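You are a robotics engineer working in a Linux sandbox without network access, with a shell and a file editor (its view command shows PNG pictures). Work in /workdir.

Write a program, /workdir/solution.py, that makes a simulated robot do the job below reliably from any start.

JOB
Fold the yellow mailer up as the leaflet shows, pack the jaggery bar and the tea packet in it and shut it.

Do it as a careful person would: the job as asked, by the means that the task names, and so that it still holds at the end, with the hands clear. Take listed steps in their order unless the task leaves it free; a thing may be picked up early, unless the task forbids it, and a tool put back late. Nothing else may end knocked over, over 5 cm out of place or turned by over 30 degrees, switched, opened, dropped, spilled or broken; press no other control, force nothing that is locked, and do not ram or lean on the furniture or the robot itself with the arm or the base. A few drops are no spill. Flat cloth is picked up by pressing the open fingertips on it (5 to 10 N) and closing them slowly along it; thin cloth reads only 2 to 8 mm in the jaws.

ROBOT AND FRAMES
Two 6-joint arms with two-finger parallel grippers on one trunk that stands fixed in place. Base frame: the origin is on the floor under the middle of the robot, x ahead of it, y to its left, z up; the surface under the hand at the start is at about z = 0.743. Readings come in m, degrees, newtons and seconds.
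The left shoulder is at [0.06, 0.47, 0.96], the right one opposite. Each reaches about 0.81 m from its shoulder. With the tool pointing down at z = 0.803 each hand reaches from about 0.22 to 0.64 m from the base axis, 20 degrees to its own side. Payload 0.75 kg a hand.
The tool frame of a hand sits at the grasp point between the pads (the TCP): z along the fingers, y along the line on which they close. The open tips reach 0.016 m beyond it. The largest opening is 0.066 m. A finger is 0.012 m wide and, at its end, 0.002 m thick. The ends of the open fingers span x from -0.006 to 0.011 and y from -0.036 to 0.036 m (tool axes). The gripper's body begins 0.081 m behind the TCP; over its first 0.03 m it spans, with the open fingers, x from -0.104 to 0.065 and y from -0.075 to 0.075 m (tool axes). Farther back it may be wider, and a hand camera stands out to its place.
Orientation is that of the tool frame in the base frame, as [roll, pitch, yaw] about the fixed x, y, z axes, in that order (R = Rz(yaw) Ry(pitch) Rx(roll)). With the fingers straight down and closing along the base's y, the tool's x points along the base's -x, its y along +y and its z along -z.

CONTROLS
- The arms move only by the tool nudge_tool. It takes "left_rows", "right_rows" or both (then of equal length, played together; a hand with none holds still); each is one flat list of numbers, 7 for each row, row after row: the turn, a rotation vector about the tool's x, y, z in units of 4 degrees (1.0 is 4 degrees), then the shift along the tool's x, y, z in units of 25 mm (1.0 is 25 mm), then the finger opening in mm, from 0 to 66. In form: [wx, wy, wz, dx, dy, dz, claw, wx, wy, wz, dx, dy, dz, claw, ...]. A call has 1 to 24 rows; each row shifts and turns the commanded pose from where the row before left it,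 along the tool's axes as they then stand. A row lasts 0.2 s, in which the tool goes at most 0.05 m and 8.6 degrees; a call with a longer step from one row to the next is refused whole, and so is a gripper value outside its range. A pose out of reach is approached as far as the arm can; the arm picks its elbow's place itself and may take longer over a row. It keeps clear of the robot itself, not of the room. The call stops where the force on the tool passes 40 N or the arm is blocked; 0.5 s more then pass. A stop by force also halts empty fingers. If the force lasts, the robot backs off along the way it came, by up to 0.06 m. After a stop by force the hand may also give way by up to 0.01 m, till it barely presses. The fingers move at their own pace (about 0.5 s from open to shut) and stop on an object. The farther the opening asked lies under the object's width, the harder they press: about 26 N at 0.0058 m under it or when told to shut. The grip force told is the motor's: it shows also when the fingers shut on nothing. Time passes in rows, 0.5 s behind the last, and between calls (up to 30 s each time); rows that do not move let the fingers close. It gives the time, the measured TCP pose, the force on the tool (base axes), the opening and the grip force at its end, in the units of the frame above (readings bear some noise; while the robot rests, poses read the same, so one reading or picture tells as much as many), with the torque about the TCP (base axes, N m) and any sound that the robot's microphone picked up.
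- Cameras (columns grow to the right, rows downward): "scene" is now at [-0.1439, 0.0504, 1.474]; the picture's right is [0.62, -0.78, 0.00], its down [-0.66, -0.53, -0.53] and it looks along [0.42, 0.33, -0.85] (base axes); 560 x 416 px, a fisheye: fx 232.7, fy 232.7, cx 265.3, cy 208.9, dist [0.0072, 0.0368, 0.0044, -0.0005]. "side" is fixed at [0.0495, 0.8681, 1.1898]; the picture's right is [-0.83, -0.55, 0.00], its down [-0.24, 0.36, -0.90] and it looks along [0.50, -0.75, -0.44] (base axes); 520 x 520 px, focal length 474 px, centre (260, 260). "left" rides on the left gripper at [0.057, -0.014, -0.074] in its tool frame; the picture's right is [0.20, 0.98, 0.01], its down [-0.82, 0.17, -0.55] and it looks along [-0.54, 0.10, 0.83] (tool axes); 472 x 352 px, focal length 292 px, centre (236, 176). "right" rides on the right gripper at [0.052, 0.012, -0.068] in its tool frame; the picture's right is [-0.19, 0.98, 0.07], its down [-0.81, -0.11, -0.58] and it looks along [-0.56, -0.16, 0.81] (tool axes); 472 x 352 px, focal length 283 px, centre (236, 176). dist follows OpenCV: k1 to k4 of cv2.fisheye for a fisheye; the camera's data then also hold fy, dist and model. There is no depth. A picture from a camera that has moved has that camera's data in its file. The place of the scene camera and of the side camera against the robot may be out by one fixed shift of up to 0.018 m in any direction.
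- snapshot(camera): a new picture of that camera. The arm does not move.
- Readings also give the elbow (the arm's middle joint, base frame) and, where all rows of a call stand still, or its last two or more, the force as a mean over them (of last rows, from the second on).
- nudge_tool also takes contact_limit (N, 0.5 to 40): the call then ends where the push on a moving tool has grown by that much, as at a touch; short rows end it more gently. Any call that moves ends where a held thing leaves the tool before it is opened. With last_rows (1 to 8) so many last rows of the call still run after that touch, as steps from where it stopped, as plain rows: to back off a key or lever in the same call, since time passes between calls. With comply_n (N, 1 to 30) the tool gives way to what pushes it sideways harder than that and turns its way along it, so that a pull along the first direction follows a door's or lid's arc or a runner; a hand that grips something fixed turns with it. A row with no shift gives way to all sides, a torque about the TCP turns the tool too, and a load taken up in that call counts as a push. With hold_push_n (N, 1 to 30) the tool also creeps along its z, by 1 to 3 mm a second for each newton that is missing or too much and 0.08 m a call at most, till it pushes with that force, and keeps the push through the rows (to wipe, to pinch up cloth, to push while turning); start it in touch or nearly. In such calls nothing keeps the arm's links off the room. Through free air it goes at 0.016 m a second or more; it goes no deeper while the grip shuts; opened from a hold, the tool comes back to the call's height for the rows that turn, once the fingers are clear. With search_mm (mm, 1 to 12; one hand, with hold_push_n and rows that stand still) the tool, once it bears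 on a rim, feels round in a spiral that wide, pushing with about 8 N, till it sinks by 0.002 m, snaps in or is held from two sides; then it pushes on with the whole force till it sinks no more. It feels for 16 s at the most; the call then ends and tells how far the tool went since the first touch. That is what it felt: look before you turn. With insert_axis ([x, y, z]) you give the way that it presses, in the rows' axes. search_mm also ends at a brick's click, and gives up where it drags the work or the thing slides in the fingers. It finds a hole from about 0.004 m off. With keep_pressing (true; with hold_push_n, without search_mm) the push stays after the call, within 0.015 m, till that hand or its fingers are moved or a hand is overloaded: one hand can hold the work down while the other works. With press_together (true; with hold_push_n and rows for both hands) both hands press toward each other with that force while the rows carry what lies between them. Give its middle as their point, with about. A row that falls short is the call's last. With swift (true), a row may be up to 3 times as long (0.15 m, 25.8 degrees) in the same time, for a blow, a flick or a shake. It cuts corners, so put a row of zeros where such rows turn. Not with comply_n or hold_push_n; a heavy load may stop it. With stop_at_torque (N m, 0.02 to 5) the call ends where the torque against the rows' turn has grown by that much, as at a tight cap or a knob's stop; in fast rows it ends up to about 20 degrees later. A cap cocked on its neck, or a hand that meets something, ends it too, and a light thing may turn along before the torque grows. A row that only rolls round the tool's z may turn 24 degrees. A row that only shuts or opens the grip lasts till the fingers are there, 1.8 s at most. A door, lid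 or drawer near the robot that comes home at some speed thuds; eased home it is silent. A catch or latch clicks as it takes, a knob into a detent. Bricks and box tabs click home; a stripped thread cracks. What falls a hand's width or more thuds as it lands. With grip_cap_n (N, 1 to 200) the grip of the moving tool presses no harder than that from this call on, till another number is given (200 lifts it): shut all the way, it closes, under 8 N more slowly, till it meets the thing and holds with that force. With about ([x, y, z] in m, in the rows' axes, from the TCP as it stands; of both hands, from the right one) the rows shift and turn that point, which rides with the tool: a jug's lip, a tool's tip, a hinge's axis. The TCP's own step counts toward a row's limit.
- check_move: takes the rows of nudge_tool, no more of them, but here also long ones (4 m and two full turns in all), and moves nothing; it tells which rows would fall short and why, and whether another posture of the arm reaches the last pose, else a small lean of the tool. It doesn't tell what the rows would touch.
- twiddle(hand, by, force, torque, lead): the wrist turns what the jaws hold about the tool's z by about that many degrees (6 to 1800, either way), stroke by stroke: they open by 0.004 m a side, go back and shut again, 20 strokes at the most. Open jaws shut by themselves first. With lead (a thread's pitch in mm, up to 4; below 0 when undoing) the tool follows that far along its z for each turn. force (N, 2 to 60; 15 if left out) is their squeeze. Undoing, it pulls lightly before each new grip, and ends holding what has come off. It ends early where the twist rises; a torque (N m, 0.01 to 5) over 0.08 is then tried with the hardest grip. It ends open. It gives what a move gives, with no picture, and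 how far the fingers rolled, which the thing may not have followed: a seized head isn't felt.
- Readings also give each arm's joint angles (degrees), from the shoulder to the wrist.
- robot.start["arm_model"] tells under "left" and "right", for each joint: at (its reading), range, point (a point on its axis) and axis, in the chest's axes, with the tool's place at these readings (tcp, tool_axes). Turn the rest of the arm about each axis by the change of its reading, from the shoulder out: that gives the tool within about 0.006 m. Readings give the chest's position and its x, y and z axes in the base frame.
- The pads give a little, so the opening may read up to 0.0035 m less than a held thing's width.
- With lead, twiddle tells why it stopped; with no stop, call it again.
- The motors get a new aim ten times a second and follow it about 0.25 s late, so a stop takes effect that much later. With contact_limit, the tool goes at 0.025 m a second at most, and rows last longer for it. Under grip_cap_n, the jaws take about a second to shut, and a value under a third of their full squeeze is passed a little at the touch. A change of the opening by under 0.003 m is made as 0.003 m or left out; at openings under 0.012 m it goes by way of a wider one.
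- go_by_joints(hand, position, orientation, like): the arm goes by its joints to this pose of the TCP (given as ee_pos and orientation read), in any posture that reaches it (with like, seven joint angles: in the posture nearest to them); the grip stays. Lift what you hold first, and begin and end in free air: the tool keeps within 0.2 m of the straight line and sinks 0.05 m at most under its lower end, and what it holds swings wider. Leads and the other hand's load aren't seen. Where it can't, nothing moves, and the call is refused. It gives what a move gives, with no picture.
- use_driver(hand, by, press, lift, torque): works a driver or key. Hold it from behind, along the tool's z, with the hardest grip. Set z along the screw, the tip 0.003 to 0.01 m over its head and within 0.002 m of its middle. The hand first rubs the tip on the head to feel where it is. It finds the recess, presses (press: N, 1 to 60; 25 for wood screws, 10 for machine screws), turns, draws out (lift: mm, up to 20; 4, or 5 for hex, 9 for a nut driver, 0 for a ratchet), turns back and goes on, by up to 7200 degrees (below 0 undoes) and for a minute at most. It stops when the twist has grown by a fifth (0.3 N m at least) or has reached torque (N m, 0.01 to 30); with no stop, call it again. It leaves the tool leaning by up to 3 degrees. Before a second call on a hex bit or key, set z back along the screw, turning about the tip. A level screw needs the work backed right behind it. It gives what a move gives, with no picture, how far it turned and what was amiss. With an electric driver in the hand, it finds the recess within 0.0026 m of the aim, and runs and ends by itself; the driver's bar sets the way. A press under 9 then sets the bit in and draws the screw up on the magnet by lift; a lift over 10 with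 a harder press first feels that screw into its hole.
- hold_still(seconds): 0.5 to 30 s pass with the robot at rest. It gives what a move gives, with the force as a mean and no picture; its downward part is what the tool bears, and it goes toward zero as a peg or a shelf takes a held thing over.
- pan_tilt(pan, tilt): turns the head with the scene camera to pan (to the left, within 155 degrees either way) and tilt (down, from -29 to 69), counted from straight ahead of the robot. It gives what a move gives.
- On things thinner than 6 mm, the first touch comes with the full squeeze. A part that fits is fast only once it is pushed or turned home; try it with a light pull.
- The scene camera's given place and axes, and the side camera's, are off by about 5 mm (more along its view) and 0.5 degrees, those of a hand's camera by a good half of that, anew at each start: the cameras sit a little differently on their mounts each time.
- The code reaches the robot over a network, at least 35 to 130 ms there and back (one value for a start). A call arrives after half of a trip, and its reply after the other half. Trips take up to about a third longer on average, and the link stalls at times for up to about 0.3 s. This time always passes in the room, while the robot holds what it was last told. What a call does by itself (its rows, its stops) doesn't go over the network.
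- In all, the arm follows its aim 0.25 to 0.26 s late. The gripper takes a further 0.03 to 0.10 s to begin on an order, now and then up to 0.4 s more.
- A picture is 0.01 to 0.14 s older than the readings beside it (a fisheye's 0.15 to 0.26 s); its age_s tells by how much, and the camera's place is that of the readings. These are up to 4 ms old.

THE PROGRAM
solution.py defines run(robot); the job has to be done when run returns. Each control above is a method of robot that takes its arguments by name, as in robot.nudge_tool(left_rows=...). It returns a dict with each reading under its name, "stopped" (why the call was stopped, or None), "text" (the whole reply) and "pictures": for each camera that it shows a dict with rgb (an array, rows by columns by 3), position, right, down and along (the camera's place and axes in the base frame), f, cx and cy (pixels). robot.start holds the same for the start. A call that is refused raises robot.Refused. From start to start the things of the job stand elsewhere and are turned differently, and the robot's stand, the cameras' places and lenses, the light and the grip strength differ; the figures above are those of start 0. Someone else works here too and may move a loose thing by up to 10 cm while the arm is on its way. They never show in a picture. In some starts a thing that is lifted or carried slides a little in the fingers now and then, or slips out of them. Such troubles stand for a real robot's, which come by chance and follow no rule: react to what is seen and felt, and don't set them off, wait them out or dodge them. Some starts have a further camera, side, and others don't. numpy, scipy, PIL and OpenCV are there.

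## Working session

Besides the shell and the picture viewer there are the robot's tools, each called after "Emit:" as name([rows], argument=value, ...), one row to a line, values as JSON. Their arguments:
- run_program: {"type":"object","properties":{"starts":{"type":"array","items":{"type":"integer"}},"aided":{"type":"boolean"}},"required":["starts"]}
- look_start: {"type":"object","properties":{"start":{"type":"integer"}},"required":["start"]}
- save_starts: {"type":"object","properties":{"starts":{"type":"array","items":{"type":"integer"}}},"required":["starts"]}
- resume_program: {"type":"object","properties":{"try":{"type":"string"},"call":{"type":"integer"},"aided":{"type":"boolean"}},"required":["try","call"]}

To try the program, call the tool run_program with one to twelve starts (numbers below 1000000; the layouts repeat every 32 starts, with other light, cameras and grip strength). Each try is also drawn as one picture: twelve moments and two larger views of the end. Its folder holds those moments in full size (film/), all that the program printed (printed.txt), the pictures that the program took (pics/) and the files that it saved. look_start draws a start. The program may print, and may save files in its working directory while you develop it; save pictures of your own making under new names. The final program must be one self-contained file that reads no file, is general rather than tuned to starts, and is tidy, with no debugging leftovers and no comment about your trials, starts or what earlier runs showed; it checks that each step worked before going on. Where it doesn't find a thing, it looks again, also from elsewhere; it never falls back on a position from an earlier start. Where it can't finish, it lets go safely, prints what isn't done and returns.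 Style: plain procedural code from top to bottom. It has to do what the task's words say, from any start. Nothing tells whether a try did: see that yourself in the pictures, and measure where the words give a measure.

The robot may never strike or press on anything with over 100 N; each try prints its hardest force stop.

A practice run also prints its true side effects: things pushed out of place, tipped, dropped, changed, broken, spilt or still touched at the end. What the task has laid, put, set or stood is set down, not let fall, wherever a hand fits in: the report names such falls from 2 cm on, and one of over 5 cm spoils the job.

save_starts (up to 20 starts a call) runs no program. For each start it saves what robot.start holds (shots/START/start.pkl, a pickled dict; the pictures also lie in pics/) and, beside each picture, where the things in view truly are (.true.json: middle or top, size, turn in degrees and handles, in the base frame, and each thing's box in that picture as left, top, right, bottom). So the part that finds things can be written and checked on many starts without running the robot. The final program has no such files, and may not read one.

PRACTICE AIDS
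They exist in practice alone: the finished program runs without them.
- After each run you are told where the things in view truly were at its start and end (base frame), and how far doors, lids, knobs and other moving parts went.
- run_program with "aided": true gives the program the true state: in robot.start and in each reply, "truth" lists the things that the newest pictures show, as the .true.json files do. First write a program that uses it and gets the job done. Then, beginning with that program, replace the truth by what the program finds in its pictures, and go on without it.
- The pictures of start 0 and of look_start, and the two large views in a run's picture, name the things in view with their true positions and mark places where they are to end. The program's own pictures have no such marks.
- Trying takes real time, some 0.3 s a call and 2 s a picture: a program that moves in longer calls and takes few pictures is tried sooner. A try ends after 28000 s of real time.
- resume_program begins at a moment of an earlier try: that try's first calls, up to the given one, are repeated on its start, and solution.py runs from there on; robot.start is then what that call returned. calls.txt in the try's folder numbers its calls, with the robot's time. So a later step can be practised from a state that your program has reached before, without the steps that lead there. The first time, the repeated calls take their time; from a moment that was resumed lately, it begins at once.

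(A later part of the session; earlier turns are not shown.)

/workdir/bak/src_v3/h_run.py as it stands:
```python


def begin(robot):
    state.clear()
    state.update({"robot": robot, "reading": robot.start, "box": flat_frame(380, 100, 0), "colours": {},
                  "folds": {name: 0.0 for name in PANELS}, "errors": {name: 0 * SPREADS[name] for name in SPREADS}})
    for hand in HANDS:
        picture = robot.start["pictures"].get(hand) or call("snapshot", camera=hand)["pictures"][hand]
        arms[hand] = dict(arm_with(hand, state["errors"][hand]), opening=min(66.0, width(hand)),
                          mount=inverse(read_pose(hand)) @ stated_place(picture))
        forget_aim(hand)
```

```bash
cd /workdir; cat src/g_job.py | head -420
```

```text
# ---------------------------------------------------------------- the ways of the hands

TUCKING = ((52, 114, 42), (58, 113, 42), (63, 110, 40), (67, 107, 37))  # lid, tuck flap, the fingers' place on it


def fork_at(angle, y):
    """The left hand's open jaws round the lid's wing, one finger under it."""
    tilt, opening = np.interp(angle, (0, 45), (56, 76)), np.interp(angle, (0, 40), (50, 30))
    R = axes(attitude(-90, tilt, 0)[:, 2], inward(BACK, angle))
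    return at(swing((HALF_DEPTH, y), BACK, 135, angle, -CARD / 2), R, -opening / 2), opening


def fork_way(depth):
    lifting = [(*fork_at(a, np.interp(a, (3, 35), (depth, 78))), 2 * inward(BACK, a))
               for a in (3, 6, 10, 15, 20, 30, 40, 50, 60, 70, 80)]
    return ([(raised(fork_at(0, 146)[0], height), 50) for height in (60, 3)]
            + [fork_at(0.5, 144), fork_at(1, 124), fork_at(1.5, depth)]
            + lifting + [fork_at(a, 80) for a in (70, 60, 50, 40, 35)] + [fork_at(35, 160)])


def pusher_at(angle, y=72, push=0):
    radius = np.interp(angle, (100, 120, 140, 155), (135, 100, 68, 52))
    R = attitude(-90, np.interp(angle, (100, 160), (72, 45)), 0)
    point = swing((HALF_DEPTH, y), BACK, radius, angle, -3 - 3 * abs(cos_sin(angle)[0]))
    return at(point, R), 0, push * inward(BACK, angle)


def pusher_way(start):
    """The shut fingers go behind the lid and press the back wall far over, since it springs back by half."""
    pushing = [pusher_at(a, push=np.interp(a, (100, 140), (2, 6))) for a in np.linspace(start, 150, 13)]
    return ([pusher_at(start - 10, 165), pusher_at(start - 10)] + pushing
            + [pusher_at(a) for a in range(150, 75, -10)] + [pusher_at(80, 170)])


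def chisel_at(angle, radius, push=0, opening=24):
    """The left hand's lower finger under the front wall."""
    R = attitude(0, 90 - max(angle, 48), -90)
    point = swing((-HALF_DEPTH, -70), FRONT, radius, angle, -CARD / 2)
    return at(point + UP, R, -np.sign(R[0, 1]) * max(opening, CARD) / 2), opening, push * inward(FRONT, max(angle, 30))


def chisel_way():
    return ([(raised(chisel_at(0, 74, 0, 30)[0], height), 30) for height in (35, 3)]
            + [chisel_at(2.5, 66, 0, 30), chisel_at(4, 56, 0, 30)]
            + [chisel_at(a, 56 - a / 12, 4, 30 - a / 8) for a in np.linspace(8, 50, 11)]
            + [chisel_at(45, 44, 2), chisel_at(42, 34, 1), chisel_at(46, 34, 2, 8)]
            + [(chisel_at(a, 34, 0, 0)[0], 0, -3 * UP) for a in range(55, 106, 10)]
            + [chisel_at(a, 34, 0, 0) for a in range(100, 59, -10)])


def tuck_way():
    """The jaws take the tuck flap from the left and roll it forwards."""
    def on_tuck(angle):
        tuck = panel_frames(np.eye(4), {**state["folds"], "tuck": angle})["tuck"]
        return at(apply(tuck, (TUCK_CREASE + 38, 60, CARD / 2)), axes((0, -1, 0), -tuck[:3, 2]))

    start = fold("tuck")
    angles = [*np.linspace(start, 126, 11)[1:], *np.linspace(126, 62, 4)]
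    return [(backed(on_tuck(start), 45), 44), (on_tuck(start), 44)] + [(on_tuck(a), 0) for a in angles]


def tilted_with_lid(T, angle):
    lids = [panel_frames(np.eye(4), {**state["folds"], "lid": a})["lid"] for a in (angle, fold("lid"))]
    return lids[0] @ inverse(lids[1]) @ T


def ear_way(side, wall):
    """Open jaws come from the side; one finger ploughs the ear round till both press it flat on its wall."""
    s, out = SIDE[side], {"front": -1, "back": 1}[wall]
    lean, start = state["folds"][wall], min(state["folds"]["%s %s ear" % (side, wall)], 0) - 25

    def finger(angle, radius, height, opening=66):
        c, n = cos_sin(angle)
        R = attitude(-90 * s, np.interp(height, (16, 42), (54, 70)), 0) if out > 0 else attitude(-90 * s, 50, 180)
        point = swing((out * HALF_DEPTH, s * (EAR_CREASE + radius * c)), (out, 0), height,
                      lean if height < 20 else 90, radius * n)
        return at(point, R, -out * np.sign(R[0, 1]) * opening / 2), opening

    if wall == "back":
        rows = [(start, 45, 14), (0, 45, 14), (20, 45, 14), (40, 45, 15), (60, 42, 16), (80, 40, 17), (100, 39, 18),
                (65, 42, 18), (30, 42, 19), (30, 40, 42), (60, 38, 42), (80, 36, 42, 62), (100, 34, 42, 48),
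                (120, 32, 42, 37), (140, 28, 42, 27), (170, 22, 42, 10)]
    else:
        rows = [(a, 38, 42) for a in (start, 0, 20, 40, 60, 80)]
        rows += [(100, 35, 42, 58), (120, 36, 42, 48), (140, 38, 42, 36), (170, 30, 42, 10)]
    way = [finger(*row) for row in rows]
    return [(backed(way[0][0], 45), 66), *way[:-1], (way[-1][0], 14)]


def wing_way(side):
    s = SIDE[side]
    lid = panel_frames(np.eye(4), state["folds"])["lid"]
    R = axes(attitude(-90 * s, 68, 0)[:, 2], -s * lid[:3, 2])

    def finger(angle, radius, opening=66):
        c, n = cos_sin(angle)
        point = apply(lid, (LID_CREASE + 48, s * (WING_CREASE + radius * c), CARD / 2 + radius * n + 5 * max(n, 0) ** 4))
        return at(point, R, -s * opening / 2), opening

    way = [finger(a, 42) for a in range(-25, 96, 20)]
    return [(backed(way[0][0], 45), 66), *way, finger(110, 38, 58), finger(125, 38, 48), finger(140, 38, 36),
            (finger(170, 30, 10)[0], 14)]


def roller_at(side, outer, over, tilt, opening, push=0, reach=46):
    """A finger's end on the inner side wall, which has been rolled `over` the outer wall's top."""
    s = SIDE[side]
    folds = {side + " outer": outer, side + " top": over / 3, side + " inner": over * 2 / 3}
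    inner = panel_frames(np.eye(4), folds)[side + " inner"]
    R = rot_x(-s * np.radians(tilt)) @ attitude(0, np.interp(outer, (0, 60), (0, 24)), 0)
    return at(apply(inner, (0, s * (INNER_CREASE + reach), 0)), R, -s * opening / 2), opening, push * inner[:3, 2]


def roll_way(side):
    """From under the flat side's edge, or from outside a side that has sprung back, up and over into the mailer."""
    if fold(side + " outer") < 25:
        way = [(raised(roller_at(side, 0, 0, 50, 0, reach=reach)[0], height), 0)
               for reach, height in ((80, 20), (72, 4), (54, 4))]
        rows = [(10, 0, 55, 0, 1), (25, 0, 60, 0, 2), (40, 0, 60, 0, 2), (55, 5, 55, 0, 2), (70, 10, 45, 0, 2),
                (85, 15, 35, 0, 3), (90, 30, 28, 15, 4), (90, 50, 18, 35, 5, 48), (90, 70, 8, 55, 5, 50),
                (90, 90, 0, 66, 5, 51)]
    else:
        way = [(backed(roller_at(side, 50, 95, 40, 66, 0, 48)[0], distance), 66) for distance in (70, 30, 8)]
        rows = [(50, 110, 40, 66, 2, 48), (65, 110, 25, 66, 2, 48), (80, 110, 10, 66, 3, 50)]
    rows += [(90, 105, 0, 66, 5, 50), (90, 120, 0, 64, 5, 50), (90, 135, 0, 54, 5, 51), (90, 150, 0, 44, 3, 56),
             (90, 160, 0, 36, 2, 64)]
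    return way + [roller_at(side, *row) for row in rows]


def astride(side, height, opening, push=0):
    return at((0, SIDE[side] * 88.5, height), attitude(0, 24, 0)), opening, -push * UP


def closer_at(angle, push=0):
    """Both fingers' ends on the lid's outer face."""
    lid = panel_frames(np.eye(4), {"back": 90, "lid": angle})["lid"]
    R = attitude(180, np.interp(angle, (-30, 90), (72, 35)), 0)
    return at(apply(lid, (LID_CREASE + 92, 0, -3)), R), 66, push * lid[:3, 2]


def steerer_at(lid, angle, radius=42, push=0):
    """Both fingers' ends on the tuck flap's outer face."""
    tuck = panel_frames(np.eye(4), {"back": 90, "lid": lid, "tuck": angle})["tuck"]
    return at(apply(tuck, (TUCK_CREASE + radius, 0, -2)), attitude(0, 55, 0)), 66, push * tuck[:3, 2]


def front_way():
    """The right hand's fingers bear on the front wall's top, and then go round the tuck flap."""
    return [(at((x, 0, z), attitude(0, 60, 0)), 66, -push * UP) for x, z, push in (
        (-80, 90, 0), (-50, 76, 0), (-50, 69, 14), (-50, 79, 0), (-105, 80, 0), (-105, 135, 0))]


def steering_way():
    """The right hand's fingers lead the tuck flap in behind the front wall, and then back that wall."""
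    start = min(fold("tuck"), 65)
    return ([steerer_at(45, start - 15)] + [steerer_at(45, a, push=2) for a in np.linspace(start, 115, 5)]
            + [steerer_at(*row, 3) for row in TUCKING]
            + [(at((x, 0, z), attitude(0, 55, 0)), 66) for x, z in ((-90, 80), (-90, 45), (-66, 45))])


def stow_way(height, lean, flip):
    """Down into the mailer, tipped forwards so that the hand passes under the tuck flap and clears the lid."""
    R = rot_y(np.radians(-10)) @ rot_z(flip * np.pi / 2) @ attitude(0, lean, 0)
    return [(at(point, R), 0) for point in ((-90, 0, 120), (-15, 0, 100), (-12, 0, 60), (14, 0, height + 14), (17, 0, height))]


def viewing_pose(hand, target, R, distance):
    """The pose with tool axes R in which the hand's camera sees the target between the fingers' ends."""
    eye = arms[hand]["mount"][:3, 3]
    return frame(target - R @ (eye - unit(eye) * distance), R)


def viewing_postures(hand, count):
    """Postures, as unlike each other as may be, in which the hand's camera looks at the blank."""
    options = []
    for spot, towards, tilt, roll, distance in product(((0, 0), (170, 0), (20, 190), (20, -190)), range(0, 360, 45),
                                                       (5, 30, 50, 70), range(0, 360, 90), (250, 340)):
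        T = viewing_pose(hand, apply(state["box"], (*spot, 0)), attitude(towards, tilt, roll), distance)
        q = postures_for(hand, T)[0]
        if joint_margin(q) > 10 and q[0] < 1.7 and q[1] > -0.4 and q[4] > 0.3 and (T @ arms[hand]["mount"])[2, 2] < -0.55:
            centres, radii = arm_balls(hand, q, 66)
            if min((centres[..., 2] - radii).min(), platform_gap(centres, radii), things_gap(centres, radii)) > 70:
                options.append(q)
    check(len(options) > 3, "the %s hand's camera cannot be brought over the blank" % hand)
    options, weights, chosen = np.array(options), [2, 2, 2, 1, 1.5, 0.6], [0]
    while len(chosen) < count:
        chosen.append(np.linalg.norm((options[:, None] - options[chosen]) * weights, axis=2).min(axis=1).argmax())
    return sorted(options[chosen], key=lambda q: q[3] + q[5])
```

```bash
cd /workdir; cat src/h_run.py
```

```text
# ---------------------------------------------------------------- the steps of the job

def survey(guesses=({},)):
    """Look over the table with the arms out of the way."""
    for hand in HANDS:
        park(hand)
    view = look(guesses)
    state["packets"] = {name: find_packet(view, name) for name in state["packets"]}
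    map_table(view)
    return view


def get_bearings():
    """Find the blank, and learn from its known outline where the cameras and the fingers truly are."""
    call("pan_tilt", pan=5 + 12 * state["failures"], tilt=55)
    for hand in HANDS:
        park(hand)
    above = take("scene")
    learn_colours([above])
    search_box(add_colours(above), range(-180, 180, 6))
    spreads = {"box": [30, 30, 10], **SPREADS}
    fit([above], spreads, [20, 14, 8, 5])
    views, place = [survey()], state["box"]
    for hand in HANDS:
        own = []
        for q in viewing_postures(hand, 10):
            go_to_posture(hand, q, 66)
            call("hold_still", seconds=0.5)
            own.append(take(hand))
        learn_colours(own)
        views += [add_colours(view) for view in own] + [survey()]
        check(is_at(place, 4), "the blank has been moved")
    fit(views, spreads, [60, 60, 50, 40, 30, 20])
    shares = fit(views, spreads, [20, 12, 8, 5, 3])[:, 0]
    calibrated(shares) #D
    check(np.percentile(shares, 30) > 0.6, "the pictures of the blank do not agree")
    survey()


def raise_back_wall():
    wing, fork = pry_way((182, WING_CREASE), (0, 1), 56.7, 25, -1, 17), fork_way(78 if state["failures"] else 106)
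    on_floor, on_side = pin_ways([(-15, -60)], (80, 62, 45), 50, 27), pin_ways([(0, -180)], (80, 62, 45), 45, 27)
    survey(any_of(back=range(0, 100, 5)) if state["failures"] else as_believed())
    make_room(room_for([("right", *on_floor), ("right", *on_side), ("left", wing), ("left", fork),
                        ("left", pusher_way(30))]), (370, 170, 0))
    if fold("back") < 15:
        if fold("left wing") < 25:
            pry(wing, 10)
        approach("left", fork)
        pin(on_floor)
        work("left", fork[1:2], free=True)
        settle("left")
        work("left", fork[2:5], 20)
        st('under', 'left', 'right') #D
        work("left", fork[5:16], 70)
        st('forked', 'left') #D
        work("left", fork[16:], free=True)
        withdraw("right", 0)
        state["folds"].update({"back": 30, "left wing": 9})
        look(any_of(back=range(0, 70, 5)))
        if fold("back") < 15:
            survey([{"left wing": angle} for angle in (0, 40)])
            raise Trouble("the lid did not come up")
    for _ in range(2):
        if fold("back") < 85:
            pusher = pusher_way(fold("back"))
            pin(on_side)
            approach("left", pusher)
            work("left", pusher[1:2], free=True)
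            work("left", pusher[2:15], 70)
            for push in range(12, 50, 3):
                work("left", [pusher_at(150, push=push)])
                if np.linalg.norm(force("left")) > 25:
                    break
            call("hold_still", seconds=12)
            st(f'pressed {push}', 'left') #D
            work("left", pusher[15:], 80, free=True)
            withdraw("right", 0)
            state["folds"].update({"back": 86, "left back ear": -15, "right back ear": -15})
            look(any_of(back=range(30, 130, 5)))
    check(fold("back") > 75, "the back wall does not stay up")


def raise_front_wall():
    notch, chisel = pry_way((-HALF_DEPTH, 0), FRONT, 56, 27, 1, 22), chisel_way()
    on_side = pin_ways([(-5, -110), (-5, -128)], (80, 70), 52, 36)
    survey(any_of(front=range(0, 56, 5)))
    if fold("front") > 35:
        return
    make_room(room_for([("right", *on_side), ("left", notch), ("left", chisel), ("left", back_hold_way())]),
              (465, 185, 0))
    if fold("front") < 10:
        pry(notch, 14)
        state["folds"]["front"] = 6
    approach("left", chisel)
    pin(on_side)
    work("left", chisel[1:2], free=True)
    settle("left")
    work("left", chisel[2:4], 15)
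    st('under', 'left', 'right') #D
    work("left", chisel[4:15], 40)
    work("left", chisel[15:18], 30)
    grip("left", 0)
    st(f'pinched w{width("left"):.1f}', 'left') #D
    check(width("left") > 1, "the front wall did not come up")
    withdraw("right", 130)
    work("left", chisel[18:24])
    work("left", chisel[24:])
    state["folds"]["front"] = 52
    let_go("left")


def fold_flap(hand, way):
    """Plough a flap round and pinch it flat on its wall."""
    approach(hand, way)
    work(hand, way[1:2], free=True)
    work(hand, way[2:-1], 50)
    st('ploughed', hand) #D
    work(hand, way[-1:], 25)
    grip(hand, 0, 20)
    st(f'flap shut w{width(hand):.1f}', hand) #D
    check(4 < width(hand) < 14, "a flap did not fold")


def leave_flap(hand, aside=0):
    """Open and draw back. Stepping `aside` with the jaws keeps one finger behind the wall as the flap springs up."""
    T = arms[hand]["goal"] @ frame((0, aside, 0))
    move(hand, [(blend(arms[hand]["goal"], T, 0.3), 30), (T, 66), (backed(T, 25), 66), (backed(T, 75), 66)], 50, free=True)


def roll_side(side):
    """Get under the side's edge while the right hand lifts the mailer, roll it over the ears and press its tabs home."""
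    way, held = roll_way(side), arms["right"]["goal"]
    approach("left", way)
    move("right", [(raised(held, 28 * (fold(side + " outer") < 25)), 0)])
    work("left", way[1:3], 50, free=True)
    st('under', 'left') #D
    move("right", [(held, 0)], 50)
    work("left", way[3:], 50)
    st(f'rolled w{width("left"):.0f}', 'left') #D
    work("left", [astride(side, 9, 14)], 20)
    work("left", [astride(side, 9, 0), astride(side, 16, 0)], 10, grip_cap_n=200)
    st(f'shut w{width("left"):.1f}', 'left') #D
    grip("left", 0, 14)
    for height in (10, 6):
        work("left", [astride(side, height, 0, 20)], 20)
    st(f'down w{width("left"):.1f}', 'left') #D
    work("left", [astride(side, 8, 0)])
    grip("left", 36)
    work("left", [(backed(astride(side, 8, 0)[0], 85), 36)], free=True)


def side_states(side):
    """Flat, sprung back and locked."""
    return [dict(zip((side + " outer", side + " top", side + " inner"), angles))
            for angles in ((0, 0, 0), (25, 5, 5), (51, 35, 68), (90, 80, 100))]


def close_side(side):
    for wall in ("front", "back"):
        ear = "%s %s ear" % (side, wall)
        if fold(ear) < 70:
            fold_flap("left", ear_way(side, wall))
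            leave_flap("left", -30 * SIDE[side] * (wall == "back"))
            state["folds"][ear] = 90
    if side == "left" and state["failures"]:
        nudge = [pusher_at(68, 165), pusher_at(68), pusher_at(100, push=2), pusher_at(80), pusher_at(80, 170)]
        approach("left", nudge)
        work("left", nudge[1:], 60)
    roll_side(side)
    state["folds"].update(side_states(side)[-1], back=90)
    let_go("right", 110)
    survey(side_states(side))
    check(fold(side + " outer") > 75, "the %s side's tabs do not hold" % side)
    state["folds"].update(side_states(side)[-1])


def side_room(side, hold):
    ways = [roll_way(side) + [astride(side, 6, 0, 20)], ear_way(side, "front"), ear_way(side, "back")]
    return room_for([("right", hold)] + [("left", way) for way in ways], {"front": 90})


def close_left_side():
    hold = hold_way("right", 48, -38, 90)
    state["folds"]["front"] = 52
    survey(side_states("left") if state["failures"] else as_believed("back"))
    if fold("left outer") > 75:
        state["folds"].update(side_states("left")[-1], front=90, back=90)
        return
    carry(find_place(side_room("left", hold), (415, 165, 0)), [hold_way("left", 0, 38)])
    state["folds"]["front"] = 90
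    hold_wall("right", hold)
    let_go("left", 80)
    close_side("left")


def close_right_side():
    hold = hold_way("left", 42, 8)
    if state["failures"]:
        survey(side_states("right"))
    if fold("right outer") > 75:
        state["folds"].update(side_states("right")[-1])
        return
    make_room(side_room("right", hold), (385, 55, 175))
    approach("left", [(raised(ear_way("right", "front")[0][0], 60), 66)])
    hold_wall("right", hold)
    close_side("right")


def fold_lid_flaps():
    hold = hold_way("right", 42, -8)
    state["folds"]["left wing"] = min(fold("left wing"), 100)
    survey(any_of(lid=(-24, 0), tuck=(0, 30, 60)) if state["failures"] else as_believed("lid"))
    make_room(room_for([("right", hold), ("right", wing_way("right")), ("left", tuck_way()),
                        ("left", wing_way("left"))]), (380, 150, -5))
    tuck = tuck_way()
    approach("left", tuck)
    hold_wall("right", hold)
    if fold("tuck") < 45:
        work("left", tuck[:2], free=True)
        grip("left", 0)
        check(width("left") > 1, "the jaws missed the tuck flap")
        work("left", tuck[2:12])
        st('tuck', 'left') #D
        work("left", tuck[12:])
        let_go("left", 60, 34)
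        state["folds"]["tuck"] = 60
        look(as_believed("lid"))

    wing = wing_way("left")
    fold_flap("left", wing)
    work("left", [(tilted_with_lid(wing[-1][0], a), 0) for a in range(-5, -51, -9)])
    call("hold_still", seconds=4)
    work("left", [(tilted_with_lid(wing[-1][0], a), 0) for a in (-45, -35, -24)])
    state["folds"].update({"left wing": 172, "lid": -24})
    let_go("right", 110)
    look(as_believed("lid"))
    fold_flap("right", wing_way("right"))
    for hand in HANDS:
        leave_flap(hand)
        state["folds"][hand + " wing"] = 100


def choose_grasp(packet, level):
    """The right hand's pose round a packet, and its way with it onto that level in the mailer."""
    options = []
    for lean, tip, flip, towards in product((0, 18, -20, -35), (0, 10), (1, -1), (0, 180)):
        R = rot_z(np.radians(towards)) @ rot_x(np.radians(-flip * tip)) @ attitude(0, lean, 0)
        grasp, stow = flat_frame(*packet[:3]) @ at((0, 0, PACKET_FOOT + 9), R), stow_way(level + 12, lean, flip)
        margin = min(follow("right", densely(poses))[1] for poses in ([grasp, raised(grasp, 110)], poses_of(stow)))
        options.append((min(margin, 7) - abs(lean) / 20 - tip / 8, grasp, stow))
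    say('  grasp', np.argmax([o[0] for o in options]), round(max(o[0] for o in options))) #D
    return max(options, key=lambda option: option[0])[1:]


def lies_there(view, name, packet):
    outline = cv2.convexHull(np.int32(project(view["lens"], place_of(view), packet_points(packet))))
    expected, free = filled(view["shape"], outline), robot_depth(view) == FAR
    seen = np.zeros(view["shape"], bool)
    for patch in packet_patches(view, name, 1.3):
        seen |= filled(view["shape"], cv2.convexHull(patch))
    say('  overlap', round((seen & expected & free).sum() / ((seen | expected) & free).sum(), 2)) #D
    return (seen & expected & free).sum() > 0.72 * ((seen | expected) & free).sum()


def seek_packet(name):
    """Look closely with the right hand's camera where the packet was seen from above, or else round about."""
    spots = [(430, -200), (400, -60), (560, -130), (330, -300), (540, -330)]
    if state["packets"][name] is not None:
        spots = [state["packets"][name][:2]] * 2 + spots
    for count, spot in enumerate(spots, state["failures"]):
        for _ in range(2):
            middle = np.array([*spot, PACKET_TOP])
            R = poke_at("right", middle)[:3, :3] @ rot_z(np.radians((0, 70, -70)[count % 3]))
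            travel("right", [viewing_pose("right", middle, R, 250)], 66)
            call("hold_still", seconds=0.5)
            packet = find_packet(take("right"), name)
            if packet is None:
                break
            if np.linalg.norm(packet[:2] - spot) < 30:
                return packet
            spot = packet[:2]
    raise Trouble("the %s is not seen" % name)


def pack(name):
    packet, level = seek_packet(name), CARD + 21 * (len(PACKETS) - len(state["packets"]))
    found(name, packet) #D
    grasp, stow = choose_grasp(packet, level)
    opening = min(packet[4] + 14, 66)
    travel("right", [raised(grasp, 35), grasp], opening)
    settle("right", 1.5)
    check(lies_there(take("right"), name, packet), "the %s has been moved" % name)
    move("right", [(grasp, opening)], 60, free=True)
    grip("right", 0, 6)
    held = width("right")
    check(abs(held - packet[4]) < 10, "the jaws missed the %s" % name)
    state["taken at"] = grasp
    move("right", [(raised(grasp, 110), 0)])
    approach("right", stow)
    work("right", stow[:3], free=True)
    settle("right", 2)
    check(width("right") > held - 8, "the %s slipped out" % name)
    work("right", stow[3:], 40)
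    st(f'in {held:.1f} {width("right"):.1f}', 'right') #D
    check(width("right") > held - 8, "the %s slipped out" % name)
    grip("right", held + 8)
    del state["packets"][name], state["taken at"]
    work("right", [(T, held + 8) for T, _ in stow[-2::-1]], 60, free=True)


def put_back():
    """Set down a packet that is still in the right hand where it was taken."""
    grasp = state.pop("taken at", None)
    if grasp is not None and width("right") > 15:
        T = arms["right"]["goal"]
        move("right", [(backed(T, max(110 - T[2, 3], 0)), 0)])
        travel("right", [raised(grasp, 60), grasp], 0)
        move("right", [(raised(grasp, 2), 0)], 40)


def turn_for_packing():
    stows = [stow_way(15, lean, flip) for lean, flip in product((0, -20), (1, -1))]
    make_room(room_for([("right", *stows), ("right", front_way() + steering_way()),
                        ("left", [closer_at(a) for a in (-35, 0, 45, 90)])]), (360, 50, 90))


def pack_goods():
    survey()
    turn_for_packing()
    for name in list(state["packets"]):
        survey()
        pack(name)


def tuck_in():
    """The left hand brings the lid down while the right one steadies the mailer and steers the tuck flap."""
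    closing = [closer_at(a, 2) for a in np.linspace(min(fold("lid"), 45) - 6, 45, 9)]
    front, steering = front_way(), steering_way()
    approach("left", [closer_at(a) for a in (fold("lid") - 14, 45, 90)])
    approach("right", front + steering)
    work("right", front[1:2], free=True)
    for hand in HANDS:
        settle(hand, 1.5)
    work("right", front[2:3], 20)
    work("left", closing, 50)
    state["folds"]["lid"] = 43
    st('half', 'left', 'right') #D
    work("right", front[3:] + steering[:1], free=True)
    settle("right", 1.5)
    look(as_believed("lid"))
    work("left", closing[-1:], 30)
    work("right", steering[1:6], 30)
    st('steered', 'left', 'right') #D
    move_together({"left": placed([closer_at(row[0], 3) for row in TUCKING]), "right": placed(steering[6:10])}, 20)
    st('tucked', 'left', 'right') #D
    work("right", steering[10:], free=True)


def lid_angle():
    """Seen from behind the mailer, the lid's front edge stands out against the table."""
    travel("left", [state["box"] @ viewing_pose("left", WALL * UP, attitude(180, 20, 0), 260)], 66)
    call("hold_still", seconds=0.5)
    views = [take("left"), survey()]
    search_folds(views[0], any_of(lid=range(30, 93, 2)))
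    fit(views, {"box": [5, 5, 2], "lid": 5}, [10, 6, 4, 3], 3)
    say('  lid', fold("lid"), ang('lid')) #D
    return fold("lid")


def shut_lid():
    survey(any_of(lid=range(-30, 91, 6), tuck=(60, 90)) if state["failures"] else as_believed("lid"))
    if fold("lid") < 0:
        turn_for_packing()
    if fold("lid") < 60:
        tuck_in()
    else:
        approach("left", [closer_at(a) for a in (fold("lid") - 20, 90)])
    work("left", [closer_at(a, push) for a, push in ((76, 3), (84, 4), (90, 5), (90, 15))], 20)
    call("hold_still", seconds=15)
    st('pressed', 'left') #D
    work("left", [closer_at(90), closer_at(86)], 10)
    state["folds"].update({"lid": 90, "tuck": 88})
    withdraw("left", 60, 40)
    withdraw("right", 60, 0)
    look(any_of(lid=range(30, 91, 10)))
    check(lid_angle() > 85, "the lid does not stay shut")


STEPS = (("finding the blank", get_bearings), ("raising the back wall", raise_back_wall),
         ("raising the front wall", raise_front_wall), ("closing the left side", close_left_side),
         ("closing the right side", close_right_side), ("folding the lid's flaps", fold_lid_flaps),
         ("packing the jaggery bar and the tea packet", pack_goods), ("shutting the lid", shut_lid))


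def free_hands():
    for hand in HANDS:
        try:
            put_back()
            if pose(hand)[2, 3] < 160 or width(hand) < 20:
                let_go(hand, 80, min(width(hand) + 22, 66))
        except Trouble as trouble:
            print("The %s hand could not draw back: %s" % (hand, trouble))


def begin(robot):
    state.clear()
    state.update(robot=robot, reading=robot.start, box=flat_frame(380, 100, 0), folds=dict.fromkeys(PANELS, 0.0),
                 errors={name: 0 * SPREADS[name] for name in SPREADS}, colours={}, packets=dict.fromkeys(PACKETS),
                 things=cKDTree([-FAR * UP]), step=0, failures=0)
    for hand in HANDS:
        picture = robot.start["pictures"].get(hand) or call("snapshot", camera=hand)["pictures"][hand]
        arms[hand] = dict(arm_with(hand, state["errors"][hand]), opening=min(66.0, width(hand)),
                          mount=inverse(read_pose(hand)) @ stated_place(picture))
        forget_aim(hand)


def run(robot):
    begin(robot)
    resume() #D
    while state["step"] < len(STEPS) and state["failures"] < 6:
        try:
            if not next_step(): return #D
            STEPS[state["step"]][1]()
            state.update(step=state["step"] + 1, failures=0)
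        except Trouble as trouble:
            troubled(trouble) #D
            print("Trouble in %s: %s" % (STEPS[state["step"]][0], trouble))
            state["failures"] += 1
            free_hands()
    left_undone = [what for what, _ in STEPS[state["step"]:]]
    print("Not done: " + ", ".join(left_undone) if left_undone else "The mailer is folded, packed and shut.")
```

```bash
cd /workdir; cat src/a_kin.py src/b_move.py src/c_model.py
```

```text
from itertools import product

import cv2
import numpy as np
from scipy.ndimage import map_coordinates
from scipy.optimize import least_squares
from scipy.spatial import cKDTree
from scipy.spatial.transform import Rotation

# Lengths are in millimetres. The work frame is the base frame lifted so that the table top is z = 0.
# A hand's pose is that of the point between the ends of its fingers.

HANDS = ("left", "right")
SIDE = {"left": 1, "right": -1}
OTHER = {"left": "right", "right": "left"}
UP = np.array([0.0, 0, 1])
UPPER_ARM = np.array([59.55, 0.0, 300.0])
FOREARM = 300.0
TCP_TO_TIP = 16.0
WRIST_TO_TIP = 199.7 + TCP_TO_TIP
JOINT_RANGE = np.radians([[-175, 175], [-104, 70], [20, 178], [-175, 175], [-105, 126], [-175, 175]])
LINK_TO_TOOL = np.array([[0.0, 0, 1], [0, 1, 0], [-1, 0, 0]])


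class Trouble(Exception):
    """A step of the job could not be done."""


def check(condition, complaint):
    if not condition:
        raise Trouble(complaint)


# ---------------------------------------------------------------- geometry

def rot_about(axis, angle):
    i, j = (axis + 1) % 3, (axis + 2) % 3
    R = np.zeros(np.shape(angle) + (3, 3))
    R[..., axis, axis] = 1
    R[..., i, i] = R[..., j, j] = np.cos(angle)
    R[..., j, i], R[..., i, j] = np.sin(angle), -np.sin(angle)
    return R


def rot_x(angle):
    return rot_about(0, angle)


def rot_y(angle):
    return rot_about(1, angle)


def rot_z(angle):
    return rot_about(2, angle)


def cos_sin(degrees):
    return np.cos(np.radians(degrees)), np.sin(np.radians(degrees))


def unit(v):
    v = np.asarray(v, float)
    return v / (np.linalg.norm(v, axis=-1, keepdims=True) + 1e-12)


def frame(p=(0, 0, 0), R=np.eye(3)):
    T = np.zeros(np.shape(p)[:-1] + (4, 4))
    T[..., :3, :3], T[..., :3, 3], T[..., 3, 3] = R, p, 1
    return T


def inverse(T):
    return frame(-T[:3, :3].T @ T[:3, 3], T[:3, :3].T)


def apply(T, points):
    return np.asarray(points, float) @ T[:3, :3].T + T[:3, 3]


def turn(rotvec):
    return cv2.Rodrigues(np.asarray(rotvec, float))[0]


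def turn_of(R):
    return Rotation.from_matrix(R).as_rotvec()


def small_move(x):
    """The frame of a shift (mm) and a rotation vector (degrees)."""
    return frame(x[:3], turn(np.radians(x[3:6])))


def flat_frame(x, y, heading):
    return frame((x, y, 0), rot_z(np.radians(heading)))


def heading_of(T):
    return np.degrees(np.arctan2(T[1, 0], T[0, 0]))


def blend(A, B, t):
    R = A[:3, :3] @ turn(turn_of(A[:3, :3].T @ B[:3, :3]) * t)
    return frame(A[:3, 3] * (1 - t) + B[:3, 3] * t, R)


def attitude(towards, tilt, roll):
    """Tool axes: the fingers lean `tilt` from straight down, pointing `towards` that heading.
    With no roll the jaws close level and the hand camera is on the side that they lean from."""
    down = np.diag([-1.0, 1, -1])
    return rot_z(np.radians(towards)) @ rot_y(-np.radians(tilt)) @ rot_z(np.radians(roll)) @ down


# ---------------------------------------------------------------- arm model

def shoulder(hand):
    return np.array([60.2, SIDE[hand] * 470 - 0.1, 960.0])


def chain(hand, q):
    """The tip's pose in the base frame, with each joint's axis and a point on it. Also for many postures at once."""
    s = -SIDE[hand]
    R1 = rot_z(s * q[..., 0])
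    R2 = R1 @ rot_y(q[..., 1])
    R3 = R2 @ rot_y(q[..., 2] - np.pi / 2)
    R4 = R3 @ rot_x(s * q[..., 3])
    R5 = R4 @ rot_y(q[..., 4])
    elbow = shoulder(hand) + R2 @ UPPER_ARM
    wrist = elbow + R3[..., 0] * FOREARM
    root = np.broadcast_to(shoulder(hand), wrist.shape)
    tip = frame(wrist + R5[..., 0] * WRIST_TO_TIP, R5 @ rot_x(s * q[..., 5]) @ LINK_TO_TOOL)
    axes = np.stack([s * R1[..., 2], R1[..., 1], R1[..., 1], s * R3[..., 0], R4[..., 1], s * R5[..., 0]], -2)
    return tip, axes, np.stack([root, root, elbow, wrist, wrist, wrist], -2)


def solve_arm(hand, T):
    """The two postures, wrist bent down and up, for tip poses in the base frame. Too far gives an elbow below 0."""
    s = -SIDE[hand]
    w = T[..., :3, 3] - T[..., :3, 2] * WRIST_TO_TIP - shoulder(hand)
    a, b, far = np.linalg.norm(UPPER_ARM), FOREARM, np.linalg.norm(w, axis=-1)
    d = np.clip(far, 10, a + b - 0.01)
    waist, r = np.arctan2(w[..., 1], w[..., 0]), np.hypot(w[..., 0], w[..., 1])
    lift = (np.arctan2(r, w[..., 2]) - np.arccos((a * a + d * d - b * b) / (2 * a * d))
            - np.arctan2(UPPER_ARM[0], UPPER_ARM[2]))
    pitch = np.arctan2(-w[..., 2], r) + np.arccos((b * b + d * d - a * a) / (2 * b * d))
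    elbow = np.where(far > d, -(far - d) / 200, pitch - lift + np.pi / 2)
    M = np.swapaxes(rot_z(waist) @ rot_y(pitch), -1, -2) @ T[..., :3, :3] @ LINK_TO_TOOL.T
    return np.array([np.stack([s * waist, lift, elbow, s * np.arctan2(f * M[..., 1, 0], -f * M[..., 2, 0]),
                               f * np.arccos(np.clip(M[..., 0, 0], -1, 1)),
                               s * np.arctan2(f * M[..., 0, 1], f * M[..., 0, 2])], -1) for f in (1, -1)])


def nearest(postures, near):
    return min(postures, key=lambda q: np.abs(q - near).sum())


def joint_margin(q):
    return np.degrees(min((q - JOINT_RANGE[:, 0]).min(), (JOINT_RANGE[:, 1] - q).min()))


# ---------------------------------------------------------------- moving

STICTION = np.radians([0.13, 1.05, 0.38, 0.15, 0.2, 0.15])
SAG = np.radians([0, 2.9, 0.9, 6.0, 3.3, 0]) / 1000
STIFFNESS = np.array([150.0, 265, 227, 78, 37, 10]) * 1000

state = {}
arms = {}


def call(name, **arguments):
    try:
        reply = getattr(state["robot"], name)(**arguments)
    except state["robot"].Refused as refusal:
        for hand in HANDS:
            forget_aim(hand)
        raise Trouble(str(refusal))
    if "left_ee_pos" in reply:
        state["reading"] = reply
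    return reply


def read_pose(hand):
    r = state["reading"]
    R = Rotation.from_euler("xyz", r[hand + "_orientation"], degrees=True).as_matrix()
    return frame(np.array(r[hand + "_ee_pos"]) * 1000 + R[:, 2] * TCP_TO_TIP, R)


def read_joints(hand):
    coarse = np.radians(np.delete(state["reading"][hand + "_joint angles"], 2))
    fine = nearest(solve_arm(hand, read_pose(hand)), coarse)
    return coarse if np.abs(fine - coarse).max() > np.radians(0.5) else fine


def pose_at(hand, q):
    return arms[hand]["base"] @ chain(hand, q + arms[hand]["offsets"])[0]


def postures_for(hand, T):
    return solve_arm(hand, inverse(arms[hand]["base"]) @ T) - arms[hand]["offsets"]


def joints_for(hand, T, near):
    return nearest(postures_for(hand, T), near)


def pose(hand):
    return pose_at(hand, read_joints(hand))


def force(hand):
    r = state["reading"]
    return np.array(r.get(hand + "_mean force", r[hand + "_ft_force"]))


def droop(hand, q):
    tip, axes, points = chain(hand, q)
    weight_at = tip[:3, 3] - tip[:3, 2] * 126
    return SAG * np.einsum("ij,ij->i", np.cross(weight_at - points, [0, 0, -1]), axes)


def forget_aim(hand):
    arm, q = arms[hand], read_joints(hand)
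    arm.update(q=q, goal=pose_at(hand, q), aim=chain(hand, q - droop(hand, q))[0], lead=np.zeros(6),
               push=np.zeros(3))


def rows_for(hand, steps):
    """Rows that lead through (joints, opening, push) steps, aiming ahead by what friction and load hold back."""
    arm, rows = arms[hand], []
    before = arm["q"] if arm["push"].any() else read_joints(hand)
    for q, opening, push in steps:
        moving = np.abs(q - before) > np.radians(0.06)
        arm["lead"] = np.where(moving, np.sign(q - before) * STICTION, arm["lead"])
        before = np.where(moving, q, before)
        tip, axes, points = chain(hand, q)
        strain = np.cross(axes, tip[:3, 3] - points) @ push / STIFFNESS
        aim = chain(hand, q + arm["lead"] - droop(hand, q) + strain)[0]
        step = inverse(arm["aim"]) @ aim
        excess = max(np.linalg.norm(step[:3, 3]) / 46, np.degrees(np.linalg.norm(turn_of(step[:3, :3]))) / 8.4, 1)
        step = blend(np.eye(4), step, 1 / excess)
        arm.update(aim=arm["aim"] @ step, q=q, opening=opening, push=np.asarray(push, float))
        step = frame((0, 0, TCP_TO_TIP)) @ step @ frame((0, 0, -TCP_TO_TIP))
        rows += [*np.degrees(turn_of(step[:3, :3])) / 4, *step[:3, 3] / 25, np.clip(opening, 0, 66)]
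    arm["goal"] = pose_at(hand, arm["q"])
    return [float(v) for v in rows]


def learn_aim(hand, gain):
    """What a free move fell short by is taken as an error in where the command was believed to be."""
    arm = arms[hand]
    miss = inverse(arm["goal"]) @ pose(hand)
    if np.linalg.norm(miss[:3, 3]) < 25:
        arm["aim"] = arm["aim"] @ blend(np.eye(4), miss, gain)


def play(tracks, free=False, **options):
    """Run the hands' steps together."""
    count = max(len(steps) for steps in tracks.values())
    tracks = {hand: steps + steps[-1:] * (count - len(steps)) for hand, steps in tracks.items()}
    for first in range(0, count, 24):
        rows = {hand + "_rows": rows_for(hand, steps[first:first + 24]) for hand, steps in tracks.items()}
        reply = call("nudge_tool", **rows, **options)
        if reply["stopped"] or "out of reach" in reply["text"]:
            for hand in HANDS if reply["stopped"] else tracks:
                forget_aim(hand)
            raise Trouble(reply["stopped"] or "a pose was out of reach")
    for hand in tracks:
        arm = arms[hand]
        arm["q"] = joints_for(hand, arm["goal"], read_joints(hand))
        if free:
            learn_aim(hand, 0.5)


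def row_counts(hand, way, speed):
    poses = [arms[hand]["goal"]] + [point[0] for point in way]
    moves = [inverse(A) @ B for A, B in zip(poses, poses[1:])]
    return [int(max(np.linalg.norm(M[:3, 3]) / (speed * 0.2), np.degrees(np.linalg.norm(turn_of(M[:3, :3]))) / 5)) + 1
            for M in moves]


def line_steps(hand, way, counts):
    """Steps along straight lines through waypoints (pose, opening[, push])."""
    arm = arms[hand]
    T, q, opening, push = arm["goal"], arm["q"], arm["opening"], arm["push"]
    steps = []
    for point, count in zip(way, counts):
        goal, new_opening = point[:2]
        new_push = np.asarray(point[2], float) if len(point) > 2 else np.zeros(3)
        for t in np.arange(1, count + 1) / count:
            q = joints_for(hand, blend(T, goal, t), q)
            check(joint_margin(q) > 0, "a pose is out of the %s arm's reach" % hand)
            steps.append((q, opening + (new_opening - opening) * t, push + (new_push - push) * t))
        T, opening, push = goal, new_opening, new_push
    return steps


def joint_steps(hand, postures, opening):
    q, steps = arms[hand]["q"], []
    for goal in postures:
        marks = [chain(hand, q + (goal - q) * t)[0] for t in np.linspace(0, 1, 9)]
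        moves = [inverse(A) @ B for A, B in zip(marks, marks[1:])]
        count = int(8 * max(max(np.linalg.norm(M[:3, 3]) / 30, np.degrees(np.linalg.norm(turn_of(M[:3, :3]))) / 6.5)
                            for M in moves)) + 1
        count = max(count, int(np.degrees(np.abs(goal - q).max()) / 9) + 1)
        steps += [(q + (goal - q) * i / count, opening, np.zeros(3)) for i in range(1, count + 1)]
        q = goal
    return steps


def move_together(ways, speed=100, **options):
    counts = np.max([row_counts(hand, way, speed) for hand, way in ways.items()], axis=0)
    play({hand: line_steps(hand, way, counts) for hand, way in ways.items()}, **options)


def move(hand, way, speed=100, **options):
    move_together({hand: way}, speed, **options)


def settle(hand, within=0.8):
    """Repeat the aim in free air till the tip is there."""
    arm = arms[hand]
    for _ in range(4):
        if np.linalg.norm(pose(hand)[:3, 3] - arm["goal"][:3, 3]) < within:
            break
        play({hand: [(arm["q"], arm["opening"], np.zeros(3))]}, free=True)


# ---------------------------------------------------------------- the mailer

# The mailer's own frame: x from the front wall towards the lid, y to the left, origin under the floor's middle.
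CARD = 3.0
HALF_DEPTH, HALF_WIDTH, WALL = 59.0, 93.3, 65.0
EAR_CREASE, TOP_CREASE, INNER_CREASE, WING_CREASE = 90.0, 158.3, 165.1, 82.0
LID_CREASE, TUCK_CREASE = 124.2, 238.3


def mirrored(half):
    return half + [(x, -y) for x, y in half[::-1]]


def build_panels():
    """name -> (parent, point on the crease, axis of the fold, outline), all on the flat blank."""
    panels = {
        "floor": (None, (0, 0), (1, 0), mirrored([(-59, 93.3), (59, 93.3)])),
        "front": ("floor", (-59, 0), (0, 1), mirrored([(-123.3, 90), (-59, 90)])),
        "back": ("floor", (59, 0), (0, -1), mirrored([(59, 90), (LID_CREASE, 90)])),
        "lid": ("back", (LID_CREASE, 0), (0, -1), mirrored([(LID_CREASE, 82), (TUCK_CREASE, 82)])),
        "tuck": ("lid", (TUCK_CREASE, 0), (0, -1), mirrored(
            [(TUCK_CREASE, 78.4), (277, 78.4), (284.3, 76.8), (290.3, 73.2), (295.7, 67.2), (298.6, 57)])),
    }
    ear = [(61.3, 90), (61.3, 141), (65, 144.7), (105.3, 144.7), (119, 120), (121.3, 90)]
    wing = [(126, 82), (127.5, 92), (131, 99.5), (138.3, 110), (148.5, 120.2), (164.7, 132.2), (175.5, 138.7),
            (212.8, 138.7), (233, 82)]
    for side, s in SIDE.items():
        for name, parent, crease, outline in (
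                ("outer", "floor", HALF_WIDTH, [(-59.7, 93.3), (-59.7, 158.7), (59.7, 158.7), (59.7, 93.3)]),
                ("top", side + " outer", TOP_CREASE, [(-55.5, 158.3), (-55.5, 165.1), (55.5, 165.1), (55.5, 158.3)]),
                ("inner", side + " top", INNER_CREASE,
                 [(-55.3, 165.1), (-52.8, 228.3), (52.8, 228.3), (55.3, 165.1)]),
                ("front ear", "front", EAR_CREASE, [(-x, y) for x, y in ear]),
                ("back ear", "back", EAR_CREASE, ear),
                ("wing", "lid", WING_CREASE, wing)):
            panels[side + " " + name] = (parent, (0, s * crease), (s, 0), [(x, s * y) for x, y in outline])
    return {name: (parent, np.array([*point, CARD / 2]), np.array([*axis, 0.0]),
                   np.c_[outline, np.full(len(outline), CARD / 2)])
            for name, (parent, point, axis, outline) in panels.items()}


PANELS = build_panels()


def fold(name):
    return state["folds"][name]


def panel_frames(box, folds):
    """Where each panel of the flat blank has got to, for fold angles in degrees."""
    frames = {None: box}
    for name, (parent, point, axis, _) in PANELS.items():
        R = turn(axis * np.radians(folds.get(name, 0)))
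        frames[name] = frames[parent] @ frame(point - R @ point, R)
    del frames[None]
    return frames


def build_rims():
    """Points along the rim of each panel, with their outward directions. The notch and the tabs are left out."""
    rims = {}
    for name, (_, _, _, outline) in PANELS.items():
        points, outwards = [], []
        for a, b in zip(outline, np.roll(outline, -1, axis=0)):
            count, across = int(np.linalg.norm(b - a) / 5), unit(np.cross(b - a, UP))
            for t in (np.arange(count) + 0.5) / max(count, 1):
                p = a + (b - a) * t
                if not (p[0] < -120 and abs(p[1]) < 15) and not (abs(p[1]) > 227 and 16 < abs(p[0]) < 45):
                    points.append(p)
                    outwards.append(across * np.sign(across @ (p - outline.mean(axis=0))))
        rims[name] = np.array(points), np.array(outwards)
    return rims


RIMS = build_rims()
RIM_PANELS = np.concatenate([[i] * len(points) for i, (points, _) in enumerate(RIMS.values())])
RIM_POINTS, RIM_OUTWARDS = (np.vstack(part) for part in zip(*RIMS.values()))
```

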